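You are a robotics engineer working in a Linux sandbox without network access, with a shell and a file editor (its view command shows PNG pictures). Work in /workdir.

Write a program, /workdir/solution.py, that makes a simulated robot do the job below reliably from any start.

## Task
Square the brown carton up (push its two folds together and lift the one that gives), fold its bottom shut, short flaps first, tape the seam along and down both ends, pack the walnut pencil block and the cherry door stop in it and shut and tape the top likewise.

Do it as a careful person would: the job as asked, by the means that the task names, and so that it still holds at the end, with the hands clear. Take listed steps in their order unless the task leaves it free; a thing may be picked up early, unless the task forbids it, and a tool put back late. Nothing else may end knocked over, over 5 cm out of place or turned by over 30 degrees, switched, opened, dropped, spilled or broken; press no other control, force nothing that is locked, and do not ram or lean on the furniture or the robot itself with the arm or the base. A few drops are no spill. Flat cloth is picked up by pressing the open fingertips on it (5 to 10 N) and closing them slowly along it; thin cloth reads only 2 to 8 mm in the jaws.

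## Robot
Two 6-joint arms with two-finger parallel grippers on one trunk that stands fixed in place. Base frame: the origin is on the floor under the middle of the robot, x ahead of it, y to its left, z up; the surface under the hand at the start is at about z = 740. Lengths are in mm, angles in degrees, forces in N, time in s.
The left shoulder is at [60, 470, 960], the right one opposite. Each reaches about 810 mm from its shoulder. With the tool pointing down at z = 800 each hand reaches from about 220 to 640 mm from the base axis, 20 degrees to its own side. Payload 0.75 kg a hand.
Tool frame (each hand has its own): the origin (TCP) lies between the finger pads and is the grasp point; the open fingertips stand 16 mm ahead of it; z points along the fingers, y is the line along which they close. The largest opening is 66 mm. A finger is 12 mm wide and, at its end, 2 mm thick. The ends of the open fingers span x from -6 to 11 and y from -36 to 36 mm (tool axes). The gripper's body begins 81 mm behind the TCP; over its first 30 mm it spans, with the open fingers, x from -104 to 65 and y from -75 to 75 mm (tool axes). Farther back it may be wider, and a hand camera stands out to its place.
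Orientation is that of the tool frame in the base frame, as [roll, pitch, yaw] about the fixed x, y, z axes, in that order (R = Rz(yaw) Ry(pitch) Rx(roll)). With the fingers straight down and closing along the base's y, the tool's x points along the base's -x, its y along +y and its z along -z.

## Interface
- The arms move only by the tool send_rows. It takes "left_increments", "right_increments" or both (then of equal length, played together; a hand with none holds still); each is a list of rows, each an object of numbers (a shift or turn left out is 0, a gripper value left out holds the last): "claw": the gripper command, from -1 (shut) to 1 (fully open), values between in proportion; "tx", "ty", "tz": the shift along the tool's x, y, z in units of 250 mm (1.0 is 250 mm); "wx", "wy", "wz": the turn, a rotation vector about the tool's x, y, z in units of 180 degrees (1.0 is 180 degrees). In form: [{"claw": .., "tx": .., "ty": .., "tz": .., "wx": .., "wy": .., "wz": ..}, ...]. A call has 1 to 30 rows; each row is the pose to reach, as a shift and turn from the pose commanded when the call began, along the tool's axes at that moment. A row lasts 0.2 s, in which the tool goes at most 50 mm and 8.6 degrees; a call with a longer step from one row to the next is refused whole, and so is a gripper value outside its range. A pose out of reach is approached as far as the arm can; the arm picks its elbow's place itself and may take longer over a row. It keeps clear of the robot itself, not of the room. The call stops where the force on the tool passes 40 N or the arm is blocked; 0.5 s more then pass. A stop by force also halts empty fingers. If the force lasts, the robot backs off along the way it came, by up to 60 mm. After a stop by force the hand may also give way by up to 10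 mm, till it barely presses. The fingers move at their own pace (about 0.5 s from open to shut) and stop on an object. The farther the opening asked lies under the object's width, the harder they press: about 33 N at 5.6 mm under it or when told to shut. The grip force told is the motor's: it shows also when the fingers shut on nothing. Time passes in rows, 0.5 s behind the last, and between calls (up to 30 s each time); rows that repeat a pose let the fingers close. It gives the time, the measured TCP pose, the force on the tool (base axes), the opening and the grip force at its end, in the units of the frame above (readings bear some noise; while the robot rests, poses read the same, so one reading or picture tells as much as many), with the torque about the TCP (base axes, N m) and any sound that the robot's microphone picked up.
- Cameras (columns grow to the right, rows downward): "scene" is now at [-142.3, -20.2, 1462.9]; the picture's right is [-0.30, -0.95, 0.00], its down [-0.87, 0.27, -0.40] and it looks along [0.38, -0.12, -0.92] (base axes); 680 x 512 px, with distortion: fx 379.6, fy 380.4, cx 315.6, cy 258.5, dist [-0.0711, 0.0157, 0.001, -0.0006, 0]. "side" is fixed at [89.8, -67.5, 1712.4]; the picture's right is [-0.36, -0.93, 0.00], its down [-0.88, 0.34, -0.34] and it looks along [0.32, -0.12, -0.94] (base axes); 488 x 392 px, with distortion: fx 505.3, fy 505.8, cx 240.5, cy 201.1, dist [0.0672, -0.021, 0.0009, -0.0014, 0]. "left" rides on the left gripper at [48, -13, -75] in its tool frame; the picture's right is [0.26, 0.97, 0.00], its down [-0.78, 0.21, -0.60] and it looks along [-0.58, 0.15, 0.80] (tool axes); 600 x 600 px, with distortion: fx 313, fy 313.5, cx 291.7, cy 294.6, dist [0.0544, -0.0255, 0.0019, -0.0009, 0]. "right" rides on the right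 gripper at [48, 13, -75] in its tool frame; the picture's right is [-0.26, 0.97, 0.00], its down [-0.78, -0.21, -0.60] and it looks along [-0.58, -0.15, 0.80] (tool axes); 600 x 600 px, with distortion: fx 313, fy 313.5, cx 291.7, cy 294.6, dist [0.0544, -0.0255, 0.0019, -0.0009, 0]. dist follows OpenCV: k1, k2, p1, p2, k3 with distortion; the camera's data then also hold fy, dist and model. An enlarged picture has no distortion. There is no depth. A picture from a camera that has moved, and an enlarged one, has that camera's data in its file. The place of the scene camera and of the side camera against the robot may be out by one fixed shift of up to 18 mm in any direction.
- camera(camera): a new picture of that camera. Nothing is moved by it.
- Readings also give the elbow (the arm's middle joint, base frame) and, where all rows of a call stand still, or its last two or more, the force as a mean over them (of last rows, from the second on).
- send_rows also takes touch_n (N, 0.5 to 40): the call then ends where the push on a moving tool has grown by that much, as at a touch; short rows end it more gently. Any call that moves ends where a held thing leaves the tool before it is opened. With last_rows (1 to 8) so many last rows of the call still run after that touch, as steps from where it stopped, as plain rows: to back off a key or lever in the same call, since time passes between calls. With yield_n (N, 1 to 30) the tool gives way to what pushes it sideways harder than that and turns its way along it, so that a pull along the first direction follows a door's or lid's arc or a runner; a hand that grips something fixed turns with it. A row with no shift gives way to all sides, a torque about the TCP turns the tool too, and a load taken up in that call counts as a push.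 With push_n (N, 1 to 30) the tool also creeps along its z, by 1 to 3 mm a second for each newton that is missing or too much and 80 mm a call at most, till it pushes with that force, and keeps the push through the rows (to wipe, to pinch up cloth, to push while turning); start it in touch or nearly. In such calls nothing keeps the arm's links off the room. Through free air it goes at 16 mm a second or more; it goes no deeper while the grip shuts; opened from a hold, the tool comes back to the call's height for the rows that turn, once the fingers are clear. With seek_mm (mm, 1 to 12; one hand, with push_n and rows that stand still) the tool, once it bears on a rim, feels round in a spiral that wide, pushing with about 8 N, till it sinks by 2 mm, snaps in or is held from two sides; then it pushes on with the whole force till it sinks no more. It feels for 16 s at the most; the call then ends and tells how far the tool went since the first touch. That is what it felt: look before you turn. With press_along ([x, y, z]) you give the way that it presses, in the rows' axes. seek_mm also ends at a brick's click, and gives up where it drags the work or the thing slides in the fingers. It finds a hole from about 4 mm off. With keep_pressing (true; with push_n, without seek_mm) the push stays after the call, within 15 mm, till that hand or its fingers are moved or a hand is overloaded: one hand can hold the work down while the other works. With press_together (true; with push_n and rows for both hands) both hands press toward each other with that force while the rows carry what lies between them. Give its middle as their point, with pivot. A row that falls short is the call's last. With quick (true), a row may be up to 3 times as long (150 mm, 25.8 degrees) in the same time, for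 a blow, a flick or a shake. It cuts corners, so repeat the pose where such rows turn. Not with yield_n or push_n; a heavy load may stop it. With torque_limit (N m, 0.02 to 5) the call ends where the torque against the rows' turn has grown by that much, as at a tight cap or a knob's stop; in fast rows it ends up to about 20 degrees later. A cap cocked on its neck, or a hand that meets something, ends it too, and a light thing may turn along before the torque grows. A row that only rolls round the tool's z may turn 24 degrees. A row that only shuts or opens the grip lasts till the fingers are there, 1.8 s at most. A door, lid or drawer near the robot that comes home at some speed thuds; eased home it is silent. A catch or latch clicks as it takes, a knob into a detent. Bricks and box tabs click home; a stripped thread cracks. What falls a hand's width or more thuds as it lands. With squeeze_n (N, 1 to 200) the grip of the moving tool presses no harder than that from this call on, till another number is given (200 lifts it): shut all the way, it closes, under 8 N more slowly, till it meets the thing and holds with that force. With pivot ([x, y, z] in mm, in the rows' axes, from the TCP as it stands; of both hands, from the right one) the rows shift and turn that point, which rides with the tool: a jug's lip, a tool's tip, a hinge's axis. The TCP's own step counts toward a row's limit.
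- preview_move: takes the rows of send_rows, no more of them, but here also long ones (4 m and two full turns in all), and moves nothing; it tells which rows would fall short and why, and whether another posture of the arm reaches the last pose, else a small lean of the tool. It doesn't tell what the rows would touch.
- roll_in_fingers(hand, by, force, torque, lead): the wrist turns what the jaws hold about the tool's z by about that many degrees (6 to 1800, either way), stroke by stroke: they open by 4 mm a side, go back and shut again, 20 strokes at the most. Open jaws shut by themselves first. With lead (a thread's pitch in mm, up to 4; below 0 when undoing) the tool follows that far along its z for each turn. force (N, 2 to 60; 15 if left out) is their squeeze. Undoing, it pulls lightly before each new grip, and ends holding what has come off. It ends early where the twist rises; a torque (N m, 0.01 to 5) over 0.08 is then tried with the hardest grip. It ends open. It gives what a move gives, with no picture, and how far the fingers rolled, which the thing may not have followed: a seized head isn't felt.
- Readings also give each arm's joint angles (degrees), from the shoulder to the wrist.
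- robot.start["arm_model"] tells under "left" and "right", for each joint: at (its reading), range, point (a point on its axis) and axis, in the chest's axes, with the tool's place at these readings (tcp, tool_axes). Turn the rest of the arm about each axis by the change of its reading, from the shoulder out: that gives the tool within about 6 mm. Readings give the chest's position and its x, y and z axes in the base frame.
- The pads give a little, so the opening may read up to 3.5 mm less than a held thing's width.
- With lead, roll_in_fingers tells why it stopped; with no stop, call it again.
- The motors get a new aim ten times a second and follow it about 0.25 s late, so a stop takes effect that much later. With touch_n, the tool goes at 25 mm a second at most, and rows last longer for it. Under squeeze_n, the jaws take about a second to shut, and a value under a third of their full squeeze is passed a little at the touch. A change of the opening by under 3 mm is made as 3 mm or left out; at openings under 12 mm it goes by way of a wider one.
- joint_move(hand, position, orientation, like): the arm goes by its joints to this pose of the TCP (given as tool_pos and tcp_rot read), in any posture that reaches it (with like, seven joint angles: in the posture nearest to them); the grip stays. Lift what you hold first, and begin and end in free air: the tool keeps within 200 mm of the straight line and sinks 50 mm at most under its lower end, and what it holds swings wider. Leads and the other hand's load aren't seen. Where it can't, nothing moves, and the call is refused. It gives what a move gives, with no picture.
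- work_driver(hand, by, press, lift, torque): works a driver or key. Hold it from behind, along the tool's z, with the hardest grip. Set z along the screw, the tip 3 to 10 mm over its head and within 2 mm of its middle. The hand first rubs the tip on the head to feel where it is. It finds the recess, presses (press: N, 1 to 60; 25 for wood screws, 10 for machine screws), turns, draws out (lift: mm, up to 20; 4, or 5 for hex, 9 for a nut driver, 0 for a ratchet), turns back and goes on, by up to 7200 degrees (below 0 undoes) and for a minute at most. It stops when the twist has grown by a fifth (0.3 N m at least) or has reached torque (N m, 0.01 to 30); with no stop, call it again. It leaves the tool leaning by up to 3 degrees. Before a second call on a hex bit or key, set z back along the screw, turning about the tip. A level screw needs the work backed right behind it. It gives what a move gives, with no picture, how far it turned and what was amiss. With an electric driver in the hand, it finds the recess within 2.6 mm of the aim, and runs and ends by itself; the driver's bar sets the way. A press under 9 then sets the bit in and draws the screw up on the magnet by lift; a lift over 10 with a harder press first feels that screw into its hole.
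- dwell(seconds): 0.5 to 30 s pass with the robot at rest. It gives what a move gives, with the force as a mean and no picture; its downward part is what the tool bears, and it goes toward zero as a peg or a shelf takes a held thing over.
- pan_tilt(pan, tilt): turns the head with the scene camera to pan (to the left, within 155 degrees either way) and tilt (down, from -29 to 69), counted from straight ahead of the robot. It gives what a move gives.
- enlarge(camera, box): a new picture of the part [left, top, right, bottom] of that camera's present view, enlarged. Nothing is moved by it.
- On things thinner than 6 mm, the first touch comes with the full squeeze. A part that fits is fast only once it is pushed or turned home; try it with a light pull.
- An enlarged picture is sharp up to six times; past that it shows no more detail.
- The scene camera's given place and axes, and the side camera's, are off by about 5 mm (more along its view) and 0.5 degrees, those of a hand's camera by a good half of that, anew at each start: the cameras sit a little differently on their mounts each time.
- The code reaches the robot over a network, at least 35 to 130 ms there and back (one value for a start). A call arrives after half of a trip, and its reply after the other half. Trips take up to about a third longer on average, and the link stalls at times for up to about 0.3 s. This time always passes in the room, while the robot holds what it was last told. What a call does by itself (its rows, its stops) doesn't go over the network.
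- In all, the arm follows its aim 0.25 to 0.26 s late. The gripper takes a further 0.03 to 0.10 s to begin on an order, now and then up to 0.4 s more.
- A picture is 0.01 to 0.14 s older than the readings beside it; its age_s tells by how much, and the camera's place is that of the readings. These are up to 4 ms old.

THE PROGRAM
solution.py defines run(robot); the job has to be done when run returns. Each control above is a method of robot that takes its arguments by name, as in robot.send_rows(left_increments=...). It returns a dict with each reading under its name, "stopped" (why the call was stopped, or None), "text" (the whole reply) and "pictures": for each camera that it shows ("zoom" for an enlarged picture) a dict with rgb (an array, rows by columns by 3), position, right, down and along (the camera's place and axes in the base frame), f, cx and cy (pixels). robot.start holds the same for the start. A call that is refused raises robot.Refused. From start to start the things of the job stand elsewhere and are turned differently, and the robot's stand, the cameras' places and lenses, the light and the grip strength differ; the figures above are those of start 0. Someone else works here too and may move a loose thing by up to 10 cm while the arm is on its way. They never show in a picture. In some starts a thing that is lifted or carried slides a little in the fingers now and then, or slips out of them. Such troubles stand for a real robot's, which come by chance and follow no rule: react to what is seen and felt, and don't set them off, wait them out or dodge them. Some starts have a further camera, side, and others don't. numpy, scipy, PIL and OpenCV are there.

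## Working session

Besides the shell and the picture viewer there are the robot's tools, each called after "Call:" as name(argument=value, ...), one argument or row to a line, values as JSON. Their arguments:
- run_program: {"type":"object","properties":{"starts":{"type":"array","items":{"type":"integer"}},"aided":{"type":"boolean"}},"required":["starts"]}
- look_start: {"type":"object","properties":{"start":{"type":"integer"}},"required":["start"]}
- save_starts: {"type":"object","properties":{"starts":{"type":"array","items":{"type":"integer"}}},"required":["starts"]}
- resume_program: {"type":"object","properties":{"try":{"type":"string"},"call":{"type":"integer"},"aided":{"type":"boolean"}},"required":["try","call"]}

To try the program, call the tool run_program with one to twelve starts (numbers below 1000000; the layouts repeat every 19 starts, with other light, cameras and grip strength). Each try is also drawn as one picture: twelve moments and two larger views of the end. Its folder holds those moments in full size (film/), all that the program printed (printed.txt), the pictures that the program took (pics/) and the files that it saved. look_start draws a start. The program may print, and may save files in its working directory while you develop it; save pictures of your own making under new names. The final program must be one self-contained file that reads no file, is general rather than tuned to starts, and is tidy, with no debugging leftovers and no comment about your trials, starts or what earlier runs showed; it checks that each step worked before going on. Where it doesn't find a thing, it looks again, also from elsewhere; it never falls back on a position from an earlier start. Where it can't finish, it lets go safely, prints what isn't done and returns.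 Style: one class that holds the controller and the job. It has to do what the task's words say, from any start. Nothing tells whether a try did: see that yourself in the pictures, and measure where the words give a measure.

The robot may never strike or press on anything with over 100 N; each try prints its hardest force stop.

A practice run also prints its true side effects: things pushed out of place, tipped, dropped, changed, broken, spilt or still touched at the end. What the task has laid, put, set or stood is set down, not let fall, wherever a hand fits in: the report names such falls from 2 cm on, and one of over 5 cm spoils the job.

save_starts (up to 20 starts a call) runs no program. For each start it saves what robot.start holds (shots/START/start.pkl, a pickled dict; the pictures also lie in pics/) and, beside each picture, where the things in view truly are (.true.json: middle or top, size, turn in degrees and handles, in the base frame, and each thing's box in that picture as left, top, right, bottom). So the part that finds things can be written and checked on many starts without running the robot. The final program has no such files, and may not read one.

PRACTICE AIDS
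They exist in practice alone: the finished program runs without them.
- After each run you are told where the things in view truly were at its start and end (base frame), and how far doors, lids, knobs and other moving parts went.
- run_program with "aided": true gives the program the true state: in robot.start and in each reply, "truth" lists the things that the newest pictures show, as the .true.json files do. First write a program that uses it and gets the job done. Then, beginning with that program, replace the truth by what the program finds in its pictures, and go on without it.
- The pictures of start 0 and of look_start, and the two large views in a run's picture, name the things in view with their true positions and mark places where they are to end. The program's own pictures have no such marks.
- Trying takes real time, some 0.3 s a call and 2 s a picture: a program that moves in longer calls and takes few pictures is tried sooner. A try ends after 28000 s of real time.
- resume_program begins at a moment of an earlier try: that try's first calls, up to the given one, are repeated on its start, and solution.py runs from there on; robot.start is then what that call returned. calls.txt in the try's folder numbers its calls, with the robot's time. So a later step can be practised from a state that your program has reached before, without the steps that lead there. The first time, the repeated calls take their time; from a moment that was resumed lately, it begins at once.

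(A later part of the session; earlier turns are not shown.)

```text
start 184: the program ran to its end; ended at 2491 s after 1099 calls; force stops 0; side effects: none; picture: runs/118_start184/film.png
truly, at the start (base frame, mm): brown carton middle [426.0, -46.0, 742.0], turned -87.0 degrees; walnut pencil block middle [554.0, 272.0, 759.0], turned 1.0 degrees; brown carton inside top [381.0, -48.0, 818.0], turned -87.0 degrees; cherry door stop middle [388.0, 235.0, 757.0], turned -28.0 degrees; brown carton left bottom flap middle [339.0, -20.0, 748.0], turned to 0.0 degrees (shut 90.0, open 0.0); brown carton front bottom flap middle [337.0, -51.0, 742.0], turned to 0.0 degrees (shut 90.0, open 0.0); brown carton left wall middle [424.0, -16.0, 748.0], turned to 2.0 degrees (shut 90.0, open 0.0); brown carton back bottom flap middle [345.0, -200.0, 751.0], turned to 0.0 degrees (shut 90.0, open 0.0); brown carton back wall middle [434.0, -196.0, 751.0], turned to 178.0 degrees (shut 90.0, open 0.0); brown carton left top flap middle [509.0, -11.0, 748.0], turned to 0.0 degrees (shut 90.0, open 0.0); brown carton front top flap middle [514.0, -41.0, 742.0], turned to 0.0 degrees (shut 90.0, open 0.0); brown carton back top flap middle [522.0, -191.0, 751.0], turned to 0.0 degrees (shut 90.0, open 0.0); carton leaflet middle [750.0, -56.0, 873.0], turned -98.0 degrees; red tape gun middle [457.0, -419.0, 769.0], turned -5.0 degrees
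truly, at the end (base frame, mm): brown carton middle [482.0, -155.0, 792.0], turned -96.0 degrees; walnut pencil block middle [394.0, -129.0, 765.0], turned -8.0 degrees; brown carton inside top [406.0, -148.0, 748.0], turned -96.0 degrees; cherry door stop middle [396.0, -174.0, 763.0], turned -7.0 degrees; red tape gun middle [449.0, -408.0, 769.0], turned 13.0 degrees; brown carton right wall middle [395.0, -256.0, 792.0], turned to 88.4 degrees (shut 90.0, open 0.0); brown carton right top flap middle [398.0, -218.0, 839.0], turned to 90.0 degrees (shut 90.0, open 0.0); blue buffing cloth middle [651.0, 505.0, 758.0], its own corners [[542.0, 476.0, 741.0], [650.0, 502.0, 741.0], [771.0, 572.0, 741.0], [674.0, 441.0, 741.0]], 26% lying open; brown carton left wall middle [416.0, -43.0, 792.0], turned to 88.4 degrees (shut 90.0, open 0.0)
truly, parts that move: brown carton left bottom flap turns from 90 (shut) to 0 (open) degrees: 0 at the start, -0.2 to 136.9 on the way, 89.7 at the end; brown carton front bottom flap turns from 90 (shut) to 0 (open) degrees: 0 at the start, -1.7 to 90.4 on the way, 90 at the end; brown carton left wall turns from 90 (shut) to 0 (open) degrees: 2 at the start, 2 to 134.4 on the way, 88.4 at the end; brown carton back bottom flap turns from 90 (shut) to 0 (open) degrees: 0 at the start, -13.2 to 90.4 on the way, 90 at the end; brown carton back wall turns from 90 (shut) to 0 (open) degrees: 178 at the start, 45.6 to 178 on the way, 91.6 at the end; brown carton left top flap turns from 90 (shut) to 0 (open) degrees: 0 at the start, 0 to 132.2 on the way, 90 at the end; brown carton front top flap turns from 90 (shut) to 0 (open) degrees: 0 at the start, -1.3 to 90.3 on the way, 90.3 at the end; brown carton back top flap turns from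 90 (shut) to 0 (open) degrees: 0 at the start, -12.9 to 90.3 on the way, 90.3 at the end
080 t 2451 cpu 275
  1082 held 0.64 at [380,-404,963] yaw 82 err [-1,1,-2] 1 tilt 88/88 in tool [0,6,106] [6,-92,-4] pivot 88 across 1 dip 71 roller [383,-407,814]
  1091 see tape gun 0.68 at [445,-408,768] yaw 13 err [-4,0,-1] 0 tilt 0/0
== 17_1 mend_tail call 1091 t 2479 cpu 278
  1092 see carton 0.63 at [400,-149,792] yaw -95 bends [88,90,90,90,90,90,90,90,90] true [88,?,?,?,?,?,?,?,90] err [-6,0,0] [-5,1,1]
  1094 tape right True [61,65,61,63,-2,0,-1,1]
== 18_0 check_seam call 1095 t 2491 cpu 278
  1096 see carton 0.63 at [400,-149,792] yaw -95 bends [88,90,90,90,90,90,90,90,90] true [88,90,90,90,90,90,90,90,90] err [-6,0,0] [-5,1,1]
  1097 tape scene True [47,57,47,57,-1,1,-1,1]
  1098 see carton 0.63 at [400,-149,792] yaw -95 bends [88,90,90,90,90,90,90,90,90] true [88,?,?,?,?,?,?,?,90] err [-6,0,0] [-5,1,1]
  1099 tape scene True [24,44,26,43,-1,1,-1,1]

























































































































































































































































































































































































































































































































































































































































































































































































































































































































































































































































































































































































































































































































































































































































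!! 480 9_4 TEST DROP at 0.76 tape_half:1902 tear_off:1867 move:2251 [88,90,90,90,90,1,1,0,0]
!! 990 16_4 TEST DROP at 0.90 tape_half:1902 tear_off:1867 move:2251 [88,90,90,90,90,90,90,90,90]
== end at (99, 0) call 1099 t 2491

start 185: the program ran to its end; ended at 2664 s after 1183 calls; force stops 0; side effects: none; picture: runs/118_start185/film.png
truly, at the start (base frame, mm): brown carton middle [345.0, -130.0, 742.0], turned -90.0 degrees; walnut pencil block middle [415.0, 200.0, 759.0], turned -90.0 degrees; brown carton inside top [300.0, -130.0, 818.0], turned -90.0 degrees; cherry door stop middle [293.0, 263.0, 757.0], turned 162.0 degrees; brown carton left wall middle [345.0, -100.0, 748.0], turned to 2.0 degrees (shut 90.0, open 0.0); brown carton left top flap middle [430.0, -100.0, 748.0], turned to 0.0 degrees (shut 90.0, open 0.0); brown carton left bottom flap middle [260.0, -100.0, 748.0], turned to 0.0 degrees (shut 90.0, open 0.0); brown carton front bottom flap middle [256.0, -130.0, 742.0], turned to 0.0 degrees (shut 90.0, open 0.0); brown carton back wall middle [345.0, -280.0, 751.0], turned to 178.0 degrees (shut 90.0, open 0.0); brown carton back bottom flap middle [256.0, -280.0, 751.0], turned to 0.0 degrees (shut 90.0, open 0.0); brown carton front top flap middle [434.0, -130.0, 742.0], turned to 0.0 degrees (shut 90.0, open 0.0); brown carton back top flap middle [434.0, -280.0, 751.0], turned to 0.0 degrees (shut 90.0, open 0.0); blue buffing cloth middle [551.0, 405.0, 758.0], its own corners [[442.0, 376.0, 741.0], [550.0, 402.0, 741.0], [671.0, 472.0, 741.0], [574.0, 341.0, 741.0]], 26% lying open; carton leaflet middle [645.0, -130.0, 873.0], turned -90.0 degrees; red tape gun middle [365.0, -480.0, 769.0],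 turned 0.0 degrees
truly, at the end (base frame, mm): brown carton middle [474.0, -145.0, 792.0], turned -94.0 degrees; walnut pencil block middle [390.0, -123.0, 765.0], turned -5.0 degrees; brown carton inside top [398.0, -140.0, 748.0], turned -94.0 degrees; cherry door stop middle [392.0, -166.0, 763.0], turned -2.0 degrees; red tape gun middle [368.0, -473.0, 769.0], turned 6.0 degrees; blue buffing cloth middle [551.0, 405.0, 758.0], its own corners [[442.0, 376.0, 741.0], [550.0, 402.0, 741.0], [671.0, 472.0, 741.0], [574.0, 341.0, 741.0]], 26% lying open; brown carton right wall middle [390.0, -248.0, 792.0], turned to 88.6 degrees (shut 90.0, open 0.0); brown carton right top flap middle [392.0, -210.0, 839.0], turned to 90.0 degrees (shut 90.0, open 0.0); brown carton left wall middle [405.0, -35.0, 792.0], turned to 88.6 degrees (shut 90.0, open 0.0)
truly, parts that move: brown carton left wall turns from 90 (shut) to 0 (open) degrees: 2 at the start, 2 to 134.4 on the way, 88.6 at the end; brown carton left top flap turns from 90 (shut) to 0 (open) degrees: 0 at the start, 0 to 135.7 on the way, 90 at the end; brown carton left bottom flap turns from 90 (shut) to 0 (open) degrees: 0 at the start, 0 to 137.4 on the way, 89.7 at the end; brown carton front bottom flap turns from 90 (shut) to 0 (open) degrees: 0 at the start, -2.1 to 90.3 on the way, 90 at the end; brown carton back wall turns from 90 (shut) to 0 (open) degrees: 178 at the start, 45.6 to 178 on the way, 91.4 at the end; brown carton back bottom flap turns from 90 (shut) to 0 (open) degrees: 0 at the start, -14.1 to 90.3 on the way, 90 at the end; brown carton front top flap turns from 90 (shut) to 0 (open) degrees: 0 at the start, -12.7 to 90.3 on the way, 90.3 at the end; brown carton back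 top flap turns from 90 (shut) to 0 (open) degrees: 0 at the start, -13.5 to 90.3 on the way, 90.3 at the end
== 17_1 mend_tail call 1175 t 2651 cpu 328
  1176 see carton 0.61 at [398,-144,792] yaw -94 bends [88,90,90,91,90,90,90,90,90] true [89,?,?,?,?,?,?,?,90] err [1,-2,0] [0,-2,1]
  1178 tape right True [59,60,57,60,-1,1,-1,0]
== 18_0 check_seam call 1179 t 2663 cpu 329
  1180 see carton 0.61 at [398,-144,792] yaw -94 bends [88,90,90,91,90,90,90,90,90] true [89,90,90,90,90,90,90,90,90] err [1,-2,0] [0,-2,0]
  1181 tape scene True [51,58,52,58,-1,1,-1,0]
  1182 see carton 0.61 at [398,-144,792] yaw -94 bends [88,90,90,91,90,90,90,90,90] true [89,?,?,?,?,?,?,?,90] err [1,-2,0] [0,-2,0]
  1183 tape scene True [32,49,32,48,0,1,-1,0]

























































































































































































































































































































































































































































































































































































































































































































































































































































































































































































































































































































































































































































































































































































































































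!! 351 7_5 TEST DROP at 0.72 tape_half:1902 tear_off:1867 move:2251 [89,90,90,90,90,0,4,0,0]
!! 681 12_0 the pencil block has slipped out of the hand pack:2071 hand_over:1945 carry:1965 [?,90,90,?,90,-10,1,0,0]
!! 871 14_5 TEST DROP at 0.61 tape_half:1902 tear_off:1867 move:2251 [89,90,90,90,90,90,90,90,90]
!! 1066 16_4 the tape gun has slipped out of the hand tape_half:1902 tear_off:1867 move:2255 [89,90,90,90,90,90,90,90,90]
== end at (99, 0) call 1183 t 2663

start 186: the program ran to its end; ended at 2878 s after 1308 calls; force stops 1, the hardest at 40 N; side effects: none; picture: runs/118_start186/film.png
truly, at the start (base frame, mm): brown carton middle [445.0, -130.0, 742.0], turned -90.0 degrees; walnut pencil block middle [553.0, 168.0, 759.0], turned -99.0 degrees; brown carton inside top [400.0, -130.0, 818.0], turned -90.0 degrees; cherry door stop middle [381.0, 168.0, 757.0], turned 78.0 degrees; brown carton left bottom flap middle [360.0, -100.0, 748.0], turned to 0.0 degrees (shut 90.0, open 0.0); brown carton front bottom flap middle [356.0, -130.0, 742.0], turned to 0.0 degrees (shut 90.0, open 0.0); brown carton left wall middle [445.0, -100.0, 748.0], turned to 2.0 degrees (shut 90.0, open 0.0); brown carton back bottom flap middle [356.0, -280.0, 751.0], turned to 0.0 degrees (shut 90.0, open 0.0); brown carton back wall middle [445.0, -280.0, 751.0], turned to 178.0 degrees (shut 90.0, open 0.0); brown carton left top flap middle [530.0, -100.0, 748.0], turned to 0.0 degrees (shut 90.0, open 0.0); brown carton front top flap middle [534.0, -130.0, 742.0], turned to 0.0 degrees (shut 90.0, open 0.0); brown carton back top flap middle [534.0, -280.0, 751.0], turned to 0.0 degrees (shut 90.0, open 0.0)
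truly, at the end (base frame, mm): brown carton middle [451.0, -146.0, 792.0], turned -93.0 degrees; walnut pencil block middle [366.0, -128.0, 765.0], turned -8.0 degrees; brown carton inside top [374.0, -142.0, 748.0], turned -93.0 degrees; cherry door stop middle [364.0, -170.0, 764.0], turned -4.0 degrees; red tape gun middle [462.0, -475.0, 769.0], turned 12.0 degrees; brown carton right wall middle [369.0, -250.0, 792.0], turned to 88.9 degrees (shut 90.0, open 0.0); blue buffing cloth middle [651.0, 405.0, 758.0], its own corners [[542.0, 376.0, 741.0], [650.0, 402.0, 741.0], [771.0, 472.0, 741.0], [674.0, 341.0, 741.0]], 26% lying open; brown carton right top flap middle [370.0, -212.0, 839.0], turned to 90.0 degrees (shut 90.0, open 0.0); brown carton left wall middle [379.0, -37.0, 792.0], turned to 88.9 degrees (shut 90.0, open 0.0); brown carton left top flap middle [378.0, -75.0, 839.0], turned to 90.0 degrees (shut 90.0, open 0.0)
truly, parts that move: brown carton left bottom flap turns from 90 (shut) to 0 (open) degrees: 0 at the start, 0 to 136.9 on the way, 89.7 at the end; brown carton front bottom flap turns from 90 (shut) to 0 (open) degrees: 0 at the start, -1.5 to 90.4 on the way, 90 at the end; brown carton left wall turns from 90 (shut) to 0 (open) degrees: 2 at the start, 2 to 135 on the way, 88.9 at the end; brown carton back bottom flap turns from 90 (shut) to 0 (open) degrees: 0 at the start, -14.6 to 90.4 on the way, 90 at the end; brown carton back wall turns from 90 (shut) to 0 (open) degrees: 178 at the start, 45 to 178 on the way, 91.1 at the end; brown carton left top flap turns from 90 (shut) to 0 (open) degrees: 0 at the start, 0 to 135.8 on the way, 90 at the end; brown carton front top flap turns from 90 (shut) to 0 (open) degrees: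 0 at the start, -0.3 to 90.3 on the way, 90.3 at the end; brown carton back top flap turns from 90 (shut) to 0 (open) degrees: 0 at the start, -13.1 to 90.3 on the way, 90.3 at the end
90] err [-5,1,0] [-6,1,1]
  1306 tape scene True [54,60,53,59,-1,1,-1,1]
  1307 see carton 0.66 at [369,-143,793] yaw -92 bends [88,90,90,90,90,90,90,90,90] true [89,?,?,?,?,?,?,90,90] err [-5,1,1] [-6,1,1]
  1308 tape scene True [37,52,38,52,-1,1,-2,1]

























































































































































































































































































































































































































































































































































































































































































































































































































































































































































































































































































































































































































































































































































































































































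!! 363 7_5 TEST DROP at 0.81 tape_half:1902 tear_off:1867 move:2251 [89,90,90,90,90,0,3,0,0]
!! 441 7_5 the tape gun has slipped out of the hand tape_half:1883 travel:933 follow:2231 [89,90,90,90,90,0,2,0,0]
!! 772 12_0 the pencil block has slipped out of the hand pack:2071 hand_over:1945 carry:1965 [?,90,90,?,90,1,0,0,-1]
!! 991 14_5 TEST DROP at 0.49 tape_half:1902 tear_off:1867 move:2251 [89,90,90,90,90,90,90,90,90]
!! 1012 14_0 the tape gun is not to be seen return_gun:1811 find:1068 [?,?,?,?,?,?,?,?,?]
!! 1028 14_0 a move was stopped: stopped in row 1 (right hand): the force on the tool passed its limit  return_gun:1814 take_gun:1776 drag_gun:1757 [89,90,90,90,?,90,90,90,90]
!! 1062 14_0 the tape gun has slipped out of the hand return_gun:1814 take_gun:1780 move:2255 [89,90,90,90,?,90,90,90,?]
== end at (99, 0) call 1308 t 2877

start 187: the program ran to its end; ended at 1067 s after 421 calls; force stops 0; side effects: none; picture: runs/118_start187/film.png
truly, at the start (base frame, mm): walnut pencil block middle [579.0, 45.0, 759.0], turned 11.0 degrees; brown carton inside top [476.0, -336.0, 818.0], turned -92.0 degrees; cherry door stop middle [408.0, 71.0, 757.0], turned -91.0 degrees; brown carton back bottom flap middle [428.0, -485.0, 751.0], turned to 0.0 degrees (shut 90.0, open 0.0); brown carton front bottom flap middle [432.0, -335.0, 742.0], turned to 0.0 degrees (shut 90.0, open 0.0); brown carton left bottom flap middle [437.0, -305.0, 748.0], turned to 0.0 degrees (shut 90.0, open 0.0); brown carton back wall middle [517.0, -487.0, 751.0], turned to 178.0 degrees (shut 90.0, open 0.0); brown carton right bottom flap middle [431.0, -515.0, 744.0], turned to -0.0 degrees (shut 90.0, open 0.0); brown carton left wall middle [521.0,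 -307.0, 748.0], turned to 2.0 degrees (shut 90.0, open 0.0); brown carton right wall middle [516.0, -518.0, 744.0], turned to 2.0 degrees (shut 90.0, open 0.0); brown carton back top flap middle [606.0, -490.0, 751.0], turned to 0.0 degrees (shut 90.0, open 0.0); brown carton left top flap middle [606.0, -310.0, 748.0], turned to 0.0 degrees (shut 90.0, open 0.0); brown carton front top flap middle [610.0, -340.0, 742.0], turned to 0.0 degrees (shut 90.0, open 0.0); red tape gun middle [489.0, -673.0, 769.0], turned -2.0 degrees
truly, at the end (base frame, mm): brown carton middle [325.0, -52.0, 866.0], turned -84.0 degrees; walnut pencil block middle [579.0, 45.0, 759.0], turned 11.0 degrees; brown carton inside top [401.0, -44.0, 911.0], turned -84.0 degrees; cherry door stop middle [389.0, 277.0, 757.0], turned -91.0 degrees; brown carton left wall middle [390.0, 60.0, 866.0], turned to 88.2 degrees (shut 90.0, open 0.0); red tape gun middle [358.0, -296.0, 817.0], turned -95.0 degrees; brown carton left bottom flap middle [393.0, 22.0, 913.0], turned to 90.0 degrees (shut 90.0, open 0.0); brown carton left top flap middle [390.0, 60.0, 782.0], turned to 0.0 degrees (shut 90.0, open 0.0); brown carton front bottom flap middle [363.0, -48.0, 917.0], turned to 90.3 degrees (shut 90.0, open 0.0); brown carton back bottom flap middle [440.0, -44.0, 917.0], turned to 90.3 degrees (shut 90.0, open 0.0); brown carton back wall middle [478.0, -40.0, 866.0], turned to 91.8 degrees (shut 90.0, open 0.0)
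truly, parts that move: brown carton back bottom flap turns from 90 (shut) to 0 (open) degrees: 0 at the start, -13.8 to 90.3 on the way, 90.3 at the end; brown carton front bottom flap turns from 90 (shut) to 0 (open) degrees: 0 at the start, -1.5 to 90.3 on the way, 90.3 at the end; brown carton left bottom flap turns from 90 (shut) to 0 (open) degrees: 0 at the start, 0 to 136.9 on the way, 90 at the end; brown carton back wall turns from 90 (shut) to 0 (open) degrees: 178 at the start, 45.4 to 178 on the way, 91.8 at the end; brown carton right bottom flap turns from 90 (shut) to 0 (open) degrees: -0 at the start, -0 to 137.2 on the way, 90 at the end; brown carton left wall turns from 90 (shut) to 0 (open) degrees: 2 at the start, 2 to 134.6 on the way, 88.2 at the end; brown carton right wall turns from 90 (shut) to 0 (open) degrees: 2 at the start, 2 to 134.6 on the way, 88.2 at the end; brown carton back top flap turns from 90 (shut) to 0 (open) degrees: 0 at the start, -0.9 to 5.1 on the way, 1.2 at the end
95 err [-3,1,0] 0 tilt 89/90
  418 see tape gun 0.50 at [356,-292,817] yaw -96 err [-2,4,0] -1 tilt 89/90
!! 419 7_0 the tape gun is out of reach return_gun:1814 take_gun:1776 drag_gun:1756 [88,90,90,90,?,?,?,0,?]


































































































































































































































































































































































































































































































































































































































































































































































































































































































































































































































































































































































































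






















































































































































































































































!! 356 7_5 TEST DROP at 0.66 tape_half:1902 tear_off:1867 move:2251 [88,90,90,90,90,1,3,0,0]
!! 376 7_0 the right hand missed its hold return_gun:1814 take_gun:1776 drag_gun:1757 [88,90,90,90,90,1,1,0,0]
!! 394 7_0 the tape gun is out of reach return_gun:1814 take_gun:1776 drag_gun:1756 [88,90,90,90,?,?,?,0,?]
!! 399 7_0 the tape gun is out of reach return_gun:1814 take_gun:1776 drag_gun:1756 [88,90,90,90,?,?,?,0,?]
!! 404 7_0 the tape gun is out of reach return_gun:1814 take_gun:1776 drag_gun:1756 [88,90,90,90,?,?,?,0,?]
!! 409 7_0 the tape gun is out of reach return_gun:1814 take_gun:1776 drag_gun:1756 [88,90,90,90,?,?,?,0,?]
!! 414 7_0 the tape gun is out of reach return_gun:1814 take_gun:1776 drag_gun:1756 [88,90,90,90,?,?,?,0,?]
!! 419 7_0 the tape gun is out of reach return_gun:1814 take_gun:1776 drag_gun:1756 [88,90,90,90,?,?,?,0,?]
== end at (7, 0) call 421 t 1067

start 188: the program ran to its end; ended at 2585 s after 1096 calls; force stops 7, the hardest at 49 N; side effects: none; picture: runs/118_start188/film.png
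truly, at the start (base frame, mm): brown carton middle [473.0, -161.0, 742.0], turned -96.0 degrees; walnut pencil block middle [560.0, 239.0, 759.0], turned 33.0 degrees; brown carton inside top [429.0, -156.0, 818.0], turned -96.0 degrees; cherry door stop middle [387.0, 183.0, 757.0], turned -175.0 degrees; brown carton left bottom flap middle [392.0, -122.0, 748.0], turned to 0.0 degrees (shut 90.0, open 0.0); brown carton front bottom flap middle [385.0, -152.0, 742.0], turned to 0.0 degrees (shut 90.0, open 0.0); brown carton left wall middle [477.0, -131.0, 748.0], turned to 2.0 degrees (shut 90.0, open 0.0); brown carton back bottom flap middle [369.0, -301.0, 751.0], turned to 0.0 degrees (shut 90.0, open 0.0); brown carton back wall middle [458.0, -310.0, 751.0], turned to 178.0 degrees (shut 90.0, open 0.0); brown carton left top flap middle [561.0, -140.0, 748.0], turned to 0.0 degrees (shut 90.0, open 0.0); brown carton front top flap middle [562.0, -171.0, 742.0], turned to 0.0 degrees (shut 90.0, open 0.0); brown carton back top flap middle [546.0, -320.0, 751.0], turned to 0.0 degrees (shut 90.0, open 0.0)
truly, at the end (base frame, mm): brown carton middle [471.0, -151.0, 792.0], turned -96.0 degrees; walnut pencil block middle [382.0, -124.0, 765.0], turned -12.0 degrees; brown carton inside top [395.0, -142.0, 748.0], turned -96.0 degrees; cherry door stop middle [384.0, -166.0, 763.0], turned -8.0 degrees; red tape gun middle [394.0, -315.0, 815.0], turned -103.0 degrees; brown carton right wall middle [383.0, -250.0, 792.0], turned to 88.6 degrees (shut 90.0, open 0.0); blue buffing cloth middle [651.0, 405.0, 758.0], its own corners [[542.0, 376.0, 741.0], [650.0, 402.0, 741.0], [771.0, 472.0, 741.0], [674.0, 341.0, 741.0]], 26% lying open; brown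 carton right top flap middle [386.0, -212.0, 839.0], turned to 90.0 degrees (shut 90.0, open 0.0); brown carton left wall middle [406.0, -38.0, 792.0], turned to 88.6 degrees (shut 90.0, open 0.0); brown carton left top flap middle [403.0, -76.0, 839.0], turned to 90.0 degrees (shut 90.0, open 0.0)
truly, parts that move: brown carton left bottom flap turns from 90 (shut) to 0 (open) degrees: 0 at the start, 0 to 137.3 on the way, 89.7 at the end; brown carton front bottom flap turns from 90 (shut) to 0 (open) degrees: 0 at the start, -4.6 to 90.3 on the way, 90 at the end; brown carton left wall turns from 90 (shut) to 0 (open) degrees: 2 at the start, 2 to 135 on the way, 88.6 at the end; brown carton back bottom flap turns from 90 (shut) to 0 (open) degrees: 0 at the start, -14.4 to 90.3 on the way, 90 at the end; brown carton back wall turns from 90 (shut) to 0 (open) degrees: 178 at the start, 45 to 178 on the way, 91.4 at the end; brown carton left top flap turns from 90 (shut) to 0 (open) degrees: 0 at the start, 0 to 136.2 on the way, 90 at the end; brown carton front top flap turns from 90 (shut) to 0 (open) degrees: 0 at the start, -3 to 90.3 on the way, 90.3 at the end; brown carton back top flap turns from 90 (shut) to 0 (open) degrees: 0 at the start, -14.3 to 90.3 on the way, 90.3 at the end




































































































































































































































































































































































































































































































































































































































































































































































































































































































































































































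!! 170 4_1 the carton has fallen flat square:1369 [12,0,0,0,0,0,0,0,?]
!! 367 7_5 TEST DROP at 0.92 tape_half:1902 tear_off:1867 move:2251 [89,90,90,90,90,0,4,0,0]
!! 994 16_4 TEST DROP at 1.08 tape_half:1902 tear_off:1867 move:2251 [89,90,90,90,90,90,90,90,90]
!! 1011 16_0 a move was stopped: stopped in row 1 (right hand): the force on the tool passed its limit  return_gun:1814 take_gun:1776 drag_gun:1757 [89,90,90,90,90,90,90,90,90]
!! 1025 16_0 a move was stopped: stopped in row 1 (right hand): the force on the tool passed its limit  return_gun:1814 take_gun:1776 drag_gun:1757 [89,90,90,90,90,90,90,90,90]
!! 1038 16_0 a move was stopped: stopped in row 1 (right hand): the force on the tool passed its limit  return_gun:1814 take_gun:1776 drag_gun:1757 [89,90,90,90,90,90,90,90,90]
!! 1051 16_0 a move was stopped: stopped in row 1 (right hand): the force on the tool passed its limit  return_gun:1814 take_gun:1776 drag_gun:1757 [89,90,90,90,90,90,90,90,90]
!! 1064 16_0 a move was stopped: stopped in row 1 (right hand): the force on the tool passed its limit  return_gun:1814 take_gun:1776 drag_gun:1757 [89,90,90,90,90,90,90,90,90]
!! 1078 16_0 a move was stopped: stopped in row 1 (right hand): the force on the tool passed its limit  return_gun:1814 take_gun:1776 drag_gun:1757 [89,90,90,90,90,90,90,90,90]
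!! 1091 16_0 a move was stopped: stopped in row 1 (right hand): the force on the tool passed its limit  return_gun:1814 take_gun:1776 drag_gun:1757 [89,90,90,90,90,90,90,90,90]
== end at (16, 0) call 1096 t 2585

start 189: the program ran to its end; ended at 2334 s after 1071 calls; force stops 0; side effects: none; picture: runs/118_start189/film.png
truly, at the start (base frame, mm): brown carton middle [405.0, -165.0, 742.0], turned -94.0 degrees; walnut pencil block middle [480.0, 151.0, 759.0], turned -35.0 degrees; brown carton inside top [360.0, -162.0, 818.0], turned -94.0 degrees; cherry door stop middle [310.0, 54.0, 757.0], turned 175.0 degrees; brown carton back bottom flap middle [306.0, -308.0, 751.0], turned to 0.0 degrees (shut 90.0, open 0.0); brown carton back wall middle [395.0, -314.0, 751.0], turned to 178.0 degrees (shut 90.0, open 0.0); brown carton right bottom flap middle [308.0, -339.0, 744.0], turned to -0.0 degrees (shut 90.0, open 0.0); brown carton back top flap middle [484.0, -320.0, 751.0], turned to 0.0 degrees (shut 90.0, open 0.0); brown carton front bottom flap middle [316.0, -159.0, 742.0], turned to 0.0 degrees (shut 90.0, open 0.0); brown carton left bottom flap middle [322.0, -129.0, 748.0], turned to 0.0 degrees (shut 90.0, open 0.0); brown carton left wall middle [407.0, -135.0, 748.0], turned to 2.0 degrees (shut 90.0, open 0.0); brown carton front top flap middle [494.0, -171.0, 742.0], turned to 0.0 degrees (shut 90.0, open 0.0); brown carton left top flap middle [492.0, -140.0, 748.0], turned to 0.0 degrees (shut 90.0, open 0.0); carton leaflet middle [695.0, -230.0, 873.0], turned -90.0 degrees; red tape gun middle [415.0, -580.0, 769.0], turned 0.0 degrees; blue buffing cloth middle [601.0, 305.0, 758.0], its own corners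 [[492.0, 276.0, 741.0], [600.0, 302.0, 741.0], [721.0, 372.0, 741.0], [624.0, 241.0, 741.0]], 26% lying open
truly, at the end (base frame, mm): brown carton middle [490.0, -149.0, 792.0], turned -90.0 degrees; walnut pencil block middle [403.0, -125.0, 765.0], turned 179.0 degrees; brown carton inside top [413.0, -148.0, 748.0], turned -90.0 degrees; cherry door stop middle [407.0, -169.0, 763.0], turned 0.0 degrees; red tape gun middle [416.0, -568.0, 769.0], turned 6.0 degrees; blue buffing cloth middle [601.0, 305.0, 758.0], its own corners [[492.0, 276.0, 741.0], [600.0, 302.0, 741.0], [721.0, 372.0, 741.0], [624.0, 241.0, 741.0]], 26% lying open; brown carton right wall middle [412.0, -255.0, 792.0], turned to 89.8 degrees (shut 90.0, open 0.0); brown carton right top flap middle [412.0, -217.0, 839.0], turned to 90.0 degrees (shut 90.0, open 0.0); brown carton left wall middle [413.0, -42.0, 792.0], turned to 89.8 degrees (shut 90.0, open 0.0)
truly, parts that move: brown carton back bottom flap turns from 90 (shut) to 0 (open) degrees: 0 at the start, -13.5 to 90.3 on the way, 90 at the end; brown carton back wall turns from 90 (shut) to 0 (open) degrees: 178 at the start, 45 to 178 on the way, 90.2 at the end; brown carton right bottom flap turns from 90 (shut) to 0 (open) degrees: -0 at the start, -0 to 137 on the way, 89.7 at the end; brown carton back top flap turns from 90 (shut) to 0 (open) degrees: 0 at the start, -13.9 to 90.3 on the way, 90.3 at the end; brown carton front bottom flap turns from 90 (shut) to 0 (open) degrees: 0 at the start, -1.7 to 90.3 on the way, 90 at the end; brown carton left bottom flap turns from 90 (shut) to 0 (open) degrees: 0 at the start, 0 to 137.6 on the way, 89.7 at the end; brown carton left wall turns from 90 (shut) to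 0 (open) degrees: 2 at the start, 2 to 135 on the way, 89.8 at the end; brown carton front top flap turns from 90 (shut) to 0 (open) degrees: 0 at the start, -1.2 to 90.3 on the way, 90.3 at the end
1 t 2295 cpu 228
  1053 held 0.67 at [411,-408,967] yaw 87 err [-3,2,2] -1 tilt 89/90 in tool [-10,7,105] [6,-93,-3] pivot 86 across -7 dip 70 roller [412,-408,817]
  1063 see tape gun 0.65 at [416,-570,768] yaw 6 err [0,-2,-1] 0 tilt 0/0
== 17_1 mend_tail call 1063 t 2322 cpu 230
  1064 see carton 0.62 at [410,-147,793] yaw -90 bends [90,90,90,91,90,90,90,90,90] true [90,?,?,?,?,?,?,?,90] err [-3,1,1] [-3,1,1]
  1066 tape right True [58,62,58,61,-1,1,-2,0]
== 18_0 check_seam call 1067 t 2334 cpu 231
  1068 see carton 0.63 at [410,-147,793] yaw -90 bends [90,90,90,91,90,90,90,90,90] true [90,90,90,90,90,90,90,90,90] err [-3,1,1] [-3,1,1]
  1069 tape scene True [54,59,54,60,-1,1,-1,1]
  1070 see carton 0.63 at [410,-147,793] yaw -90 bends [90,90,90,91,90,90,90,90,90] true [90,?,?,?,?,?,?,?,90] err [-3,2,1] [-3,1,1]
  1071 tape scene True [39,54,39,54,-1,1,-1,0]















































































































































































































































































































































































































































































































































































































































































































































































































































































































































































































































































































































































































































































































































































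









































































!! 332 7_5 TEST DROP at 0.70 tape_half:1902 tear_off:1867 move:2251 [90,90,90,90,90,1,4,0,0]
!! 829 14_5 TEST DROP at 0.92 tape_half:1902 tear_off:1867 move:2251 [90,90,90,90,90,90,90,90,90]
== end at (99, 0) call 1071 t 2334

start 190: the program ran to its end; ended at 2431 s after 1104 calls; force stops 0; side effects: none; picture: runs/118_start190/film.png
truly, at the start (base frame, mm): brown carton middle [345.0, -280.0, 742.0], turned -90.0 degrees; walnut pencil block middle [436.0, 89.0, 759.0], turned 95.0 degrees; brown carton inside top [300.0, -280.0, 818.0], turned -90.0 degrees; cherry door stop middle [293.0, 77.0, 757.0], turned -125.0 degrees; brown carton back wall middle [345.0, -430.0, 751.0], turned to 178.0 degrees (shut 90.0, open 0.0); brown carton left bottom flap middle [260.0, -250.0, 748.0], turned to 0.0 degrees (shut 90.0, open 0.0); brown carton left wall middle [345.0, -250.0, 748.0], turned to 2.0 degrees (shut 90.0, open 0.0); brown carton back top flap middle [434.0, -430.0, 751.0], turned to 0.0 degrees (shut 90.0, open 0.0); brown carton back bottom flap middle [256.0, -430.0, 751.0], turned to 0.0 degrees (shut 90.0, open 0.0); brown carton front bottom flap middle [256.0, -280.0, 742.0], turned to 0.0 degrees (shut 90.0, open 0.0); brown carton left top flap middle [430.0, -250.0, 748.0], turned to 0.0 degrees (shut 90.0, open 0.0); brown carton front top flap middle [434.0, -280.0, 742.0], turned to 0.0 degrees (shut 90.0, open 0.0); red tape gun middle [365.0, -630.0, 769.0], turned 0.0 degrees; carton leaflet middle [645.0, -280.0, 873.0], turned -90.0 degrees; blue buffing cloth middle [551.0, 255.0, 758.0], its own corners [[442.0, 226.0, 741.0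], [550.0, 252.0, 741.0], [671.0, 322.0, 741.0], [574.0, 191.0, 741.0]], 26% lying open
truly, at the end (base frame, mm): brown carton middle [481.0, -149.0, 792.0], turned -94.0 degrees; walnut pencil block middle [394.0, -126.0, 765.0], turned -7.0 degrees; brown carton inside top [404.0, -144.0, 748.0], turned -94.0 degrees; cherry door stop middle [395.0, -169.0, 763.0], turned -4.0 degrees; red tape gun middle [364.0, -622.0, 769.0], turned 6.0 degrees; blue buffing cloth middle [551.0, 255.0, 758.0], its own corners [[442.0, 226.0, 741.0], [550.0, 252.0, 741.0], [671.0, 322.0, 741.0], [574.0, 191.0, 741.0]], 26% lying open; brown carton right wall middle [396.0, -252.0, 792.0], turned to 88.6 degrees (shut 90.0, open 0.0); brown carton right top flap middle [398.0, -214.0, 839.0], turned to 90.0 degrees (shut 90.0, open 0.0); brown carton left wall middle [412.0, -39.0, 792.0], turned to 88.6 degrees (shut 90.0, open 0.0)
truly, parts that move: brown carton back wall turns from 90 (shut) to 0 (open) degrees: 178 at the start, 45 to 178 on the way, 91.4 at the end; brown carton left bottom flap turns from 90 (shut) to 0 (open) degrees: 0 at the start, 0 to 137 on the way, 89.7 at the end; brown carton left wall turns from 90 (shut) to 0 (open) degrees: 2 at the start, 2 to 135 on the way, 88.6 at the end; brown carton back top flap turns from 90 (shut) to 0 (open) degrees: 0 at the start, -13.3 to 90.3 on the way, 90.3 at the end; brown carton back bottom flap turns from 90 (shut) to 0 (open) degrees: 0 at the start, -13.7 to 90.3 on the way, 90 at the end; brown carton front bottom flap turns from 90 (shut) to 0 (open) degrees: 0 at the start, -2.6 to 90.3 on the way, 90 at the end; brown carton left top flap turns from 90 (shut) to 0 (open) degrees: 0 at the start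, -1 to 134.3 on the way, 90 at the end; brown carton front top flap turns from 90 (shut) to 0 (open) degrees: 0 at the start, -0.5 to 90.3 on the way, 90.3 at the end
t 2393 cpu 254
  1087 held 0.65 at [387,-410,964] yaw 82 err [-2,-3,-1] 0 tilt 88/88 in tool [-3,7,102] [5,-94,-4] pivot 85 across 1 dip 70 roller [391,-411,815]
  1096 see tape gun 0.70 at [362,-624,768] yaw 5 err [-2,-2,-1] 0 tilt 0/0
== 17_1 mend_tail call 1096 t 2418 cpu 257
  1097 see carton 0.64 at [403,-149,792] yaw -94 bends [88,90,90,90,90,90,90,90,90] true [89,?,?,?,?,?,?,?,90] err [0,-4,1] [-1,-4,0]
  1099 tape right True [58,61,56,59,-2,0,-1,1]
== 18_0 check_seam call 1100 t 2430 cpu 257
  1101 see carton 0.65 at [404,-149,792] yaw -94 bends [88,90,90,90,90,90,90,90,90] true [89,90,90,90,90,90,90,90,90] err [0,-4,0] [-1,-4,0]
  1102 tape scene True [52,58,52,59,0,1,-1,0]
  1103 see carton 0.64 at [403,-149,792] yaw -94 bends [88,90,90,90,90,90,90,90,90] true [89,?,?,?,?,?,?,?,90] err [0,-4,0] [-1,-4,0]
  1104 tape scene True [35,51,35,50,-1,1,-2,1]















































































































































































































































































































































































































































































































































































































































































































































































































































































































































































































































































































































































































































































































































































































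









































!! 353 7_5 TEST DROP at 0.86 tape_half:1902 tear_off:1867 move:2251 [89,90,90,90,90,1,4,0,0]
!! 991 16_4 TEST DROP at 0.52 tape_half:1902 tear_off:1867 move:2251 [89,90,90,90,90,90,90,90,90]
== end at (99, 0) call 1104 t 2430

start 191: the program ran to its end; ended at 3157 s after 1466 calls; force stops 0; side effects: none; picture: runs/118_start191/film.png
truly, at the start (base frame, mm): brown carton middle [377.0, -370.0, 742.0], turned -54.0 degrees; walnut pencil block middle [551.0, 74.0, 759.0], turned 132.0 degrees; brown carton inside top [341.0, -397.0, 819.0], turned -54.0 degrees; cherry door stop middle [350.0, 52.0, 757.0], turned 126.0 degrees; brown carton left bottom flap middle [291.0, -396.0, 749.0], turned to 0.0 degrees (shut 90.0, open 0.0); brown carton left wall middle [360.0, -346.0, 749.0], turned to 2.0 degrees (shut 90.0, open 0.0); brown carton front bottom flap middle [305.0, -422.0, 742.0], turned to 0.0 degrees (shut 90.0, open 0.0); brown carton left top flap middle [428.0, -296.0, 749.0], turned to 0.0 degrees (shut 90.0, open 0.0); brown carton front top flap middle [449.0, -318.0, 742.0], turned to 0.0 degrees (shut 90.0, open 0.0); brown carton back bottom flap middle [393.0, -544.0, 751.0], turned to 0.2 degrees (shut 90.0, open 0.0); brown carton back wall middle [465.0, -492.0, 751.0], turned to 178.0 degrees (shut 90.0, open 0.0); brown carton right bottom flap middle [414.0, -566.0, 744.0], turned to -0.0 degrees (shut 90.0, open 0.0); brown carton back top flap middle [537.0, -440.0, 751.0], turned to 0.0 degrees (shut 90.0, open 0.0); brown carton right top flap middle [551.0, -467.0, 744.0], turned to -0.0 degrees (shut 90.0, open 0.0); blue buffing cloth middle [651.0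, 255.0, 758.0], its own corners [[542.0, 226.0, 741.0], [650.0, 252.0, 741.0], [771.0, 322.0, 741.0], [674.0, 191.0, 741.0]], 26% lying open; red tape gun middle [491.0, -648.0, 769.0], turned -12.0 degrees
truly, at the end (base frame, mm): brown carton middle [442.0, -145.0, 792.0], turned -92.0 degrees; walnut pencil block middle [356.0, -122.0, 765.0], turned 174.0 degrees; brown carton inside top [366.0, -142.0, 748.0], turned -92.0 degrees; cherry door stop middle [361.0, -169.0, 763.0], turned -7.0 degrees; red tape gun middle [517.0, -644.0, 769.0], turned -12.0 degrees; brown carton right wall middle [362.0, -251.0, 792.0], turned to 88.6 degrees (shut 90.0, open 0.0); blue buffing cloth middle [651.0, 255.0, 758.0], its own corners [[542.0, 226.0, 741.0], [650.0, 252.0, 741.0], [771.0, 322.0, 741.0], [674.0, 191.0, 741.0]], 26% lying open; brown carton right top flap middle [363.0, -213.0, 839.0], turned to 90.0 degrees (shut 90.0, open 0.0); brown carton left wall middle [369.0, -37.0, 792.0], turned to 88.6 degrees (shut 90.0, open 0.0); brown carton left top flap middle [368.0, -76.0, 839.0], turned to 90.0 degrees (shut 90.0, open 0.0)
truly, parts that move: brown carton left bottom flap turns from 90 (shut) to 0 (open) degrees: 0 at the start, -0.4 to 137.4 on the way, 89.7 at the end; brown carton left wall turns from 90 (shut) to 0 (open) degrees: 2 at the start, 2 to 135 on the way, 88.6 at the end; brown carton front bottom flap turns from 90 (shut) to 0 (open) degrees: 0 at the start, -2.1 to 90.3 on the way, 90 at the end; brown carton left top flap turns from 90 (shut) to 0 (open) degrees: 0 at the start, -0.2 to 137.1 on the way, 90 at the end; brown carton front top flap turns from 90 (shut) to 0 (open) degrees: 0 at the start, -1 to 90.3 on the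 way, 90.3 at the end; brown carton back bottom flap turns from 90 (shut) to 0 (open) degrees: 0.2 at the start, -14.7 to 90.3 on the way, 90 at the end; brown carton back wall turns from 90 (shut) to 0 (open) degrees: 178 at the start, 45 to 178 on the way, 91.4 at the end; brown carton right bottom flap turns from 90 (shut) to 0 (open) degrees: -0 at the start, -0.1 to 136.9 on the way, 89.7 at the end
 347
  1463 see carton 0.62 at [364,-141,792] yaw -91 bends [89,90,90,90,90,90,90,90,90] true [89,90,90,90,90,90,90,90,90] err [-3,2,0] [0,3,0]
  1464 tape scene True [55,58,56,59,0,1,0,0]
  1465 see carton 0.62 at [364,-141,792] yaw -91 bends [89,90,90,90,90,90,90,90,90] true [89,?,?,?,?,?,?,90,90] err [-3,2,0] [0,3,0]
  1466 tape scene True [43,54,43,54,0,1,0,0]

























































































































































































































































































































































































































































































































































































































































































































































































































































































































































































































































































































































































































































































































































































































































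!! 470 9_4 TEST DROP at 0.52 tape_half:1902 tear_off:1867 move:2251 [89,90,90,90,90,1,1,0,0]
!! 505 9_0 the tape gun has slipped out of the hand return_gun:1814 take_gun:1780 move:2255 [89,90,90,90,90,1,1,0,0]
!! 982 16_3 the tape gun has slipped out of the hand take_gun:1780 move:2255 move:795 [89,90,90,90,90,90,90,90,90]
!! 1057 16_4 TEST DROP at 0.72 tape_half:1902 tear_off:1867 move:2251 [89,90,90,90,90,90,90,90,90]
!! 1234 17_1 the tape does not go down the end mend_tail:1852 [89,90,90,90,90,90,90,90,90]
!! 1311 17_1 the tape does not go down the end mend_tail:1852 [89,90,90,90,90,90,90,90,90]
!! 1388 17_1 the tape does not go down the end mend_tail:1852 [89,90,90,90,90,90,90,90,90]
== end at (99, 0) call 1466 t 3156

start 192: the program ran to its end; ended at 2618 s after 1153 calls; force stops 0; side effects: none; picture: runs/118_start192/film.png
truly, at the start (base frame, mm): brown carton middle [369.0, -103.0, 742.0], turned -67.0 degrees; walnut pencil block middle [475.0, 256.0, 759.0], turned 136.0 degrees; brown carton inside top [328.0, -121.0, 818.0], turned -67.0 degrees; cherry door stop middle [298.0, 239.0, 757.0], turned 174.0 degrees; brown carton left bottom flap middle [279.0, -109.0, 748.0], turned to 0.0 degrees (shut 90.0, open 0.0); brown carton front bottom flap middle [287.0, -138.0, 742.0], turned to 0.0 degrees (shut 90.0, open 0.0); brown carton left wall middle [357.0, -75.0, 748.0], turned to 2.0 degrees (shut 90.0, open 0.0); brown carton back bottom flap middle [347.0, -276.0, 751.0], turned to 0.0 degrees (shut 90.0, open 0.0); brown carton back wall middle [428.0, -240.0, 751.0], turned to 178.0 degrees (shut 90.0, open 0.0); brown carton left top flap middle [435.0, -41.0, 748.0], turned to 0.0 degrees (shut 90.0,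 open 0.0); brown carton right bottom flap middle [363.0, -302.0, 744.0], turned to -0.0 degrees (shut 90.0, open 0.0); brown carton front top flap middle [450.0, -67.0, 742.0], turned to 0.0 degrees (shut 90.0, open 0.0); brown carton back top flap middle [510.0, -205.0, 751.0], turned to 0.0 degrees (shut 90.0, open 0.0); brown carton right top flap middle [518.0, -234.0, 744.0], turned to -0.0 degrees (shut 90.0, open 0.0); red tape gun middle [395.0, -408.0, 769.0], turned -20.0 degrees; carton leaflet middle [709.0, -60.0, 873.0], turned -81.0 degrees
truly, at the end (base frame, mm): brown carton middle [497.0, -146.0, 792.0], turned -93.0 degrees; walnut pencil block middle [415.0, -122.0, 765.0], turned 177.0 degrees; brown carton inside top [420.0, -142.0, 748.0], turned -93.0 degrees; cherry door stop middle [412.0, -168.0, 763.0], turned -4.0 degrees; red tape gun middle [395.0, -391.0, 769.0], turned -14.0 degrees; blue buffing cloth middle [601.0, 455.0, 758.0], its own corners [[492.0, 426.0, 741.0], [600.0, 452.0, 741.0], [721.0, 522.0, 741.0], [624.0, 391.0, 741.0]], 26% lying open; brown carton right wall middle [413.0, -250.0, 792.0], turned to 88.4 degrees (shut 90.0, open 0.0); brown carton right top flap middle [415.0, -212.0, 839.0], turned to 90.0 degrees (shut 90.0, open 0.0); brown carton left wall middle [426.0, -37.0, 792.0], turned to 88.4 degrees (shut 90.0, open 0.0)
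truly, parts that move: brown carton left bottom flap turns from 90 (shut) to 0 (open) degrees: 0 at the start, 0 to 137.4 on the way, 89.7 at the end; brown carton front bottom flap turns from 90 (shut) to 0 (open) degrees: 0 at the start, -1.6 to 90.3 on the way, 90 at the end; brown carton left wall turns from 90 (shut) to 0 (open) degrees: 2 at the start, 2 to 133.9 on the way, 88.4 at the end; brown carton back bottom flap turns from 90 (shut) to 0 (open) degrees: 0 at the start, -14.2 to 90.3 on the way, 90 at the end; brown carton back wall turns from 90 (shut) to 0 (open) degrees: 178 at the start, 46.1 to 178 on the way, 91.6 at the end; brown carton left top flap turns from 90 (shut) to 0 (open) degrees: 0 at the start, 0 to 133.9 on the way, 90 at the end; brown carton right bottom flap turns from 90 (shut) to 0 (open) degrees: -0 at the start, -0 to 136.9 on the way, 89.7 at the end; brown carton front top flap turns from 90 (shut) to 0 (open) degrees: 0 at the start, 0 to 90.3 on the way, 90.3 at the end
 cpu 251
  1136 held 0.69 at [415,-406,958] yaw 85 err [2,-3,-6] 3 tilt 89/88 in tool [-4,7,106] [5,-91,-4] pivot 88 across -4 dip 70 roller [417,-407,809]
  1145 see tape gun 0.72 at [392,-392,768] yaw -14 err [-3,-1,-1] 0 tilt 0/0
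== 17_1 mend_tail call 1145 t 2605 cpu 254
  1146 see carton 0.57 at [417,-146,792] yaw -93 bends [88,90,90,89,90,90,90,90,90] true [88,?,?,?,?,?,?,?,90] err [-2,-2,0] [-3,-2,0]
  1148 tape right True [59,63,59,62,-1,0,-1,0]
== 18_0 check_seam call 1149 t 2617 cpu 255
  1150 see carton 0.58 at [417,-146,792] yaw -93 bends [88,90,90,89,90,90,90,90,90] true [88,90,90,90,90,90,90,90,90] err [-2,-2,0] [-3,-2,0]
  1151 tape scene True [51,57,52,57,-1,1,-1,0]
  1152 see carton 0.58 at [417,-146,792] yaw -93 bends [88,90,90,89,90,90,90,90,90] true [88,?,?,?,?,?,?,?,90] err [-2,-2,0] [-3,-2,0]
  1153 tape scene True [33,49,33,50,-1,1,-1,1]

























































































































































































































































































































































































































































































































































































































































































































































































































































































































































































































































































































































































































































































































































































































































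!! 395 7_5 TEST DROP at 0.51 tape_half:1902 tear_off:1867 move:2251 [88,90,90,90,90,1,6,0,0]
!! 908 14_5 TEST DROP at 0.77 tape_half:1902 tear_off:1867 move:2251 [88,90,90,90,90,90,90,90,90]
== end at (99, 0) call 1153 t 2617

start 193: the program ran to its end; ended at 2598 s after 1204 calls; force stops 1, the hardest at 40 N; side effects: none; picture: runs/118_start193/film.png
truly, at the start (base frame, mm): brown carton middle [434.0, -149.0, 742.0], turned -112.0 degrees; walnut pencil block middle [444.0, 143.0, 759.0], turned -122.0 degrees; brown carton inside top [393.0, -133.0, 818.0], turned -112.0 degrees; cherry door stop middle [318.0, 141.0, 757.0], turned -94.0 degrees; brown carton left bottom flap middle [366.0, -90.0, 748.0], turned to 0.0 degrees (shut 90.0, open 0.0); brown carton back bottom flap middle [296.0, -256.0, 751.0], turned to 0.0 degrees (shut 90.0, open 0.0); brown carton front bottom flap middle [352.0, -117.0, 742.0], turned to 0.0 degrees (shut 90.0, open 0.0); brown carton right bottom flap middle [289.0, -285.0, 744.0], turned to -0.0 degrees (shut 90.0, open 0.0); brown carton back wall middle [379.0, -289.0, 751.0], turned to 178.0 degrees (shut 90.0, open 0.0); brown carton left wall middle [445.0, -121.0, 748.0], turned to 2.0 degrees (shut 90.0, open 0.0); brown carton back top flap middle [461.0, -321.0, 751.0], turned to 0.0 degrees (shut 90.0, open 0.0); brown carton left top flap middle [524.0, -153.0, 748.0], turned to 0.0 degrees (shut 90.0, open 0.0); brown carton front top flap middle [517.0, -182.0, 742.0], turned to 0.0 degrees (shut 90.0, open 0.0); blue buffing cloth middle [601.0, 355.0, 758.0], its own corners [[492.0, 326.0, 741.0], [600.0, 352.0, 741.0], [721.0, 422.0, 741.0], [624.0, 291.0, 741.0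]], 26% lying open
truly, at the end (base frame, mm): brown carton middle [485.0, -148.0, 792.0], turned -92.0 degrees; walnut pencil block middle [399.0, -125.0, 765.0], turned 176.0 degrees; brown carton inside top [409.0, -146.0, 748.0], turned -92.0 degrees; cherry door stop middle [400.0, -168.0, 763.0], turned -2.0 degrees; red tape gun middle [430.0, -568.0, 769.0], turned 27.0 degrees; blue buffing cloth middle [601.0, 355.0, 758.0], its own corners [[492.0, 326.0, 741.0], [600.0, 352.0, 741.0], [721.0, 422.0, 741.0], [624.0, 291.0, 741.0]], 26% lying open; brown carton right wall middle [405.0, -254.0, 792.0], turned to 88.9 degrees (shut 90.0, open 0.0); brown carton right top flap middle [406.0, -216.0, 839.0], turned to 90.0 degrees (shut 90.0, open 0.0); brown carton left wall middle [412.0, -40.0, 792.0], turned to 88.9 degrees (shut 90.0, open 0.0)
truly, parts that move: brown carton left bottom flap turns from 90 (shut) to 0 (open) degrees: 0 at the start, 0 to 136.9 on the way, 89.7 at the end; brown carton back bottom flap turns from 90 (shut) to 0 (open) degrees: 0 at the start, -14.4 to 90.4 on the way, 90 at the end; brown carton front bottom flap turns from 90 (shut) to 0 (open) degrees: 0 at the start, -1.6 to 90.3 on the way, 90 at the end; brown carton right bottom flap turns from 90 (shut) to 0 (open) degrees: -0 at the start, -0 to 137.7 on the way, 89.7 at the end; brown carton back wall turns from 90 (shut) to 0 (open) degrees: 178 at the start, 45 to 178 on the way, 91.1 at the end; brown carton left wall turns from 90 (shut) to 0 (open) degrees: 2 at the start, 2 to 135 on the way, 88.9 at the end; brown carton back top flap turns from 90 (shut) to 0 (open) degrees: 0 at the start, -12.9 to 90.3 on the way, 90.3 at the end; brown carton left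 top flap turns from 90 (shut) to 0 (open) degrees: 0 at the start, 0 to 132.2 on the way, 90 at the end
er [407,-404,818]
  1196 see tape gun 0.73 at [430,-566,767] yaw 27 err [0,2,-2] 0 tilt 0/0
== 17_1 mend_tail call 1196 t 2586 cpu 288
  1197 see carton 0.64 at [411,-147,792] yaw -92 bends [89,90,90,90,90,90,90,90,90] true [89,?,?,?,?,?,?,?,90] err [3,0,0] [1,1,0]
  1199 tape right True [59,62,57,62,-3,0,-1,1]
== 18_0 check_seam call 1200 t 2598 cpu 288
  1201 see carton 0.64 at [411,-147,792] yaw -92 bends [89,90,90,90,90,90,90,90,90] true [89,90,90,90,90,90,90,90,90] err [3,0,0] [1,1,0]
  1202 tape scene True [51,57,52,57,0,1,-1,1]
  1203 see carton 0.64 at [411,-147,792] yaw -92 bends [89,90,90,90,90,90,90,90,90] true [89,?,?,?,?,?,?,?,90] err [3,0,0] [1,1,0]
  1204 tape scene True [32,48,31,50,0,0,-1,1]

























































































































































































































































































































































































































































































































































































































































































































































































































































































































































































































































































































































































































































































































































































































































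!! 171 4_0 a move was stopped: stopped in row 2 (right hand): the force on the tool passed its limit  pop_open:1281 move:2255 move:795 [2,0,0,0,0,0,0,0,?]
!! 423 7_5 TEST DROP at 1.06 tape_half:1902 tear_off:1867 move:2251 [89,90,90,90,91,1,4,0,0]
!! 955 14_5 TEST DROP at 1.02 tape_half:1902 tear_off:1867 move:2251 [89,90,90,90,90,90,90,90,90]
== end at (99, 0) call 1204 t 2598
```

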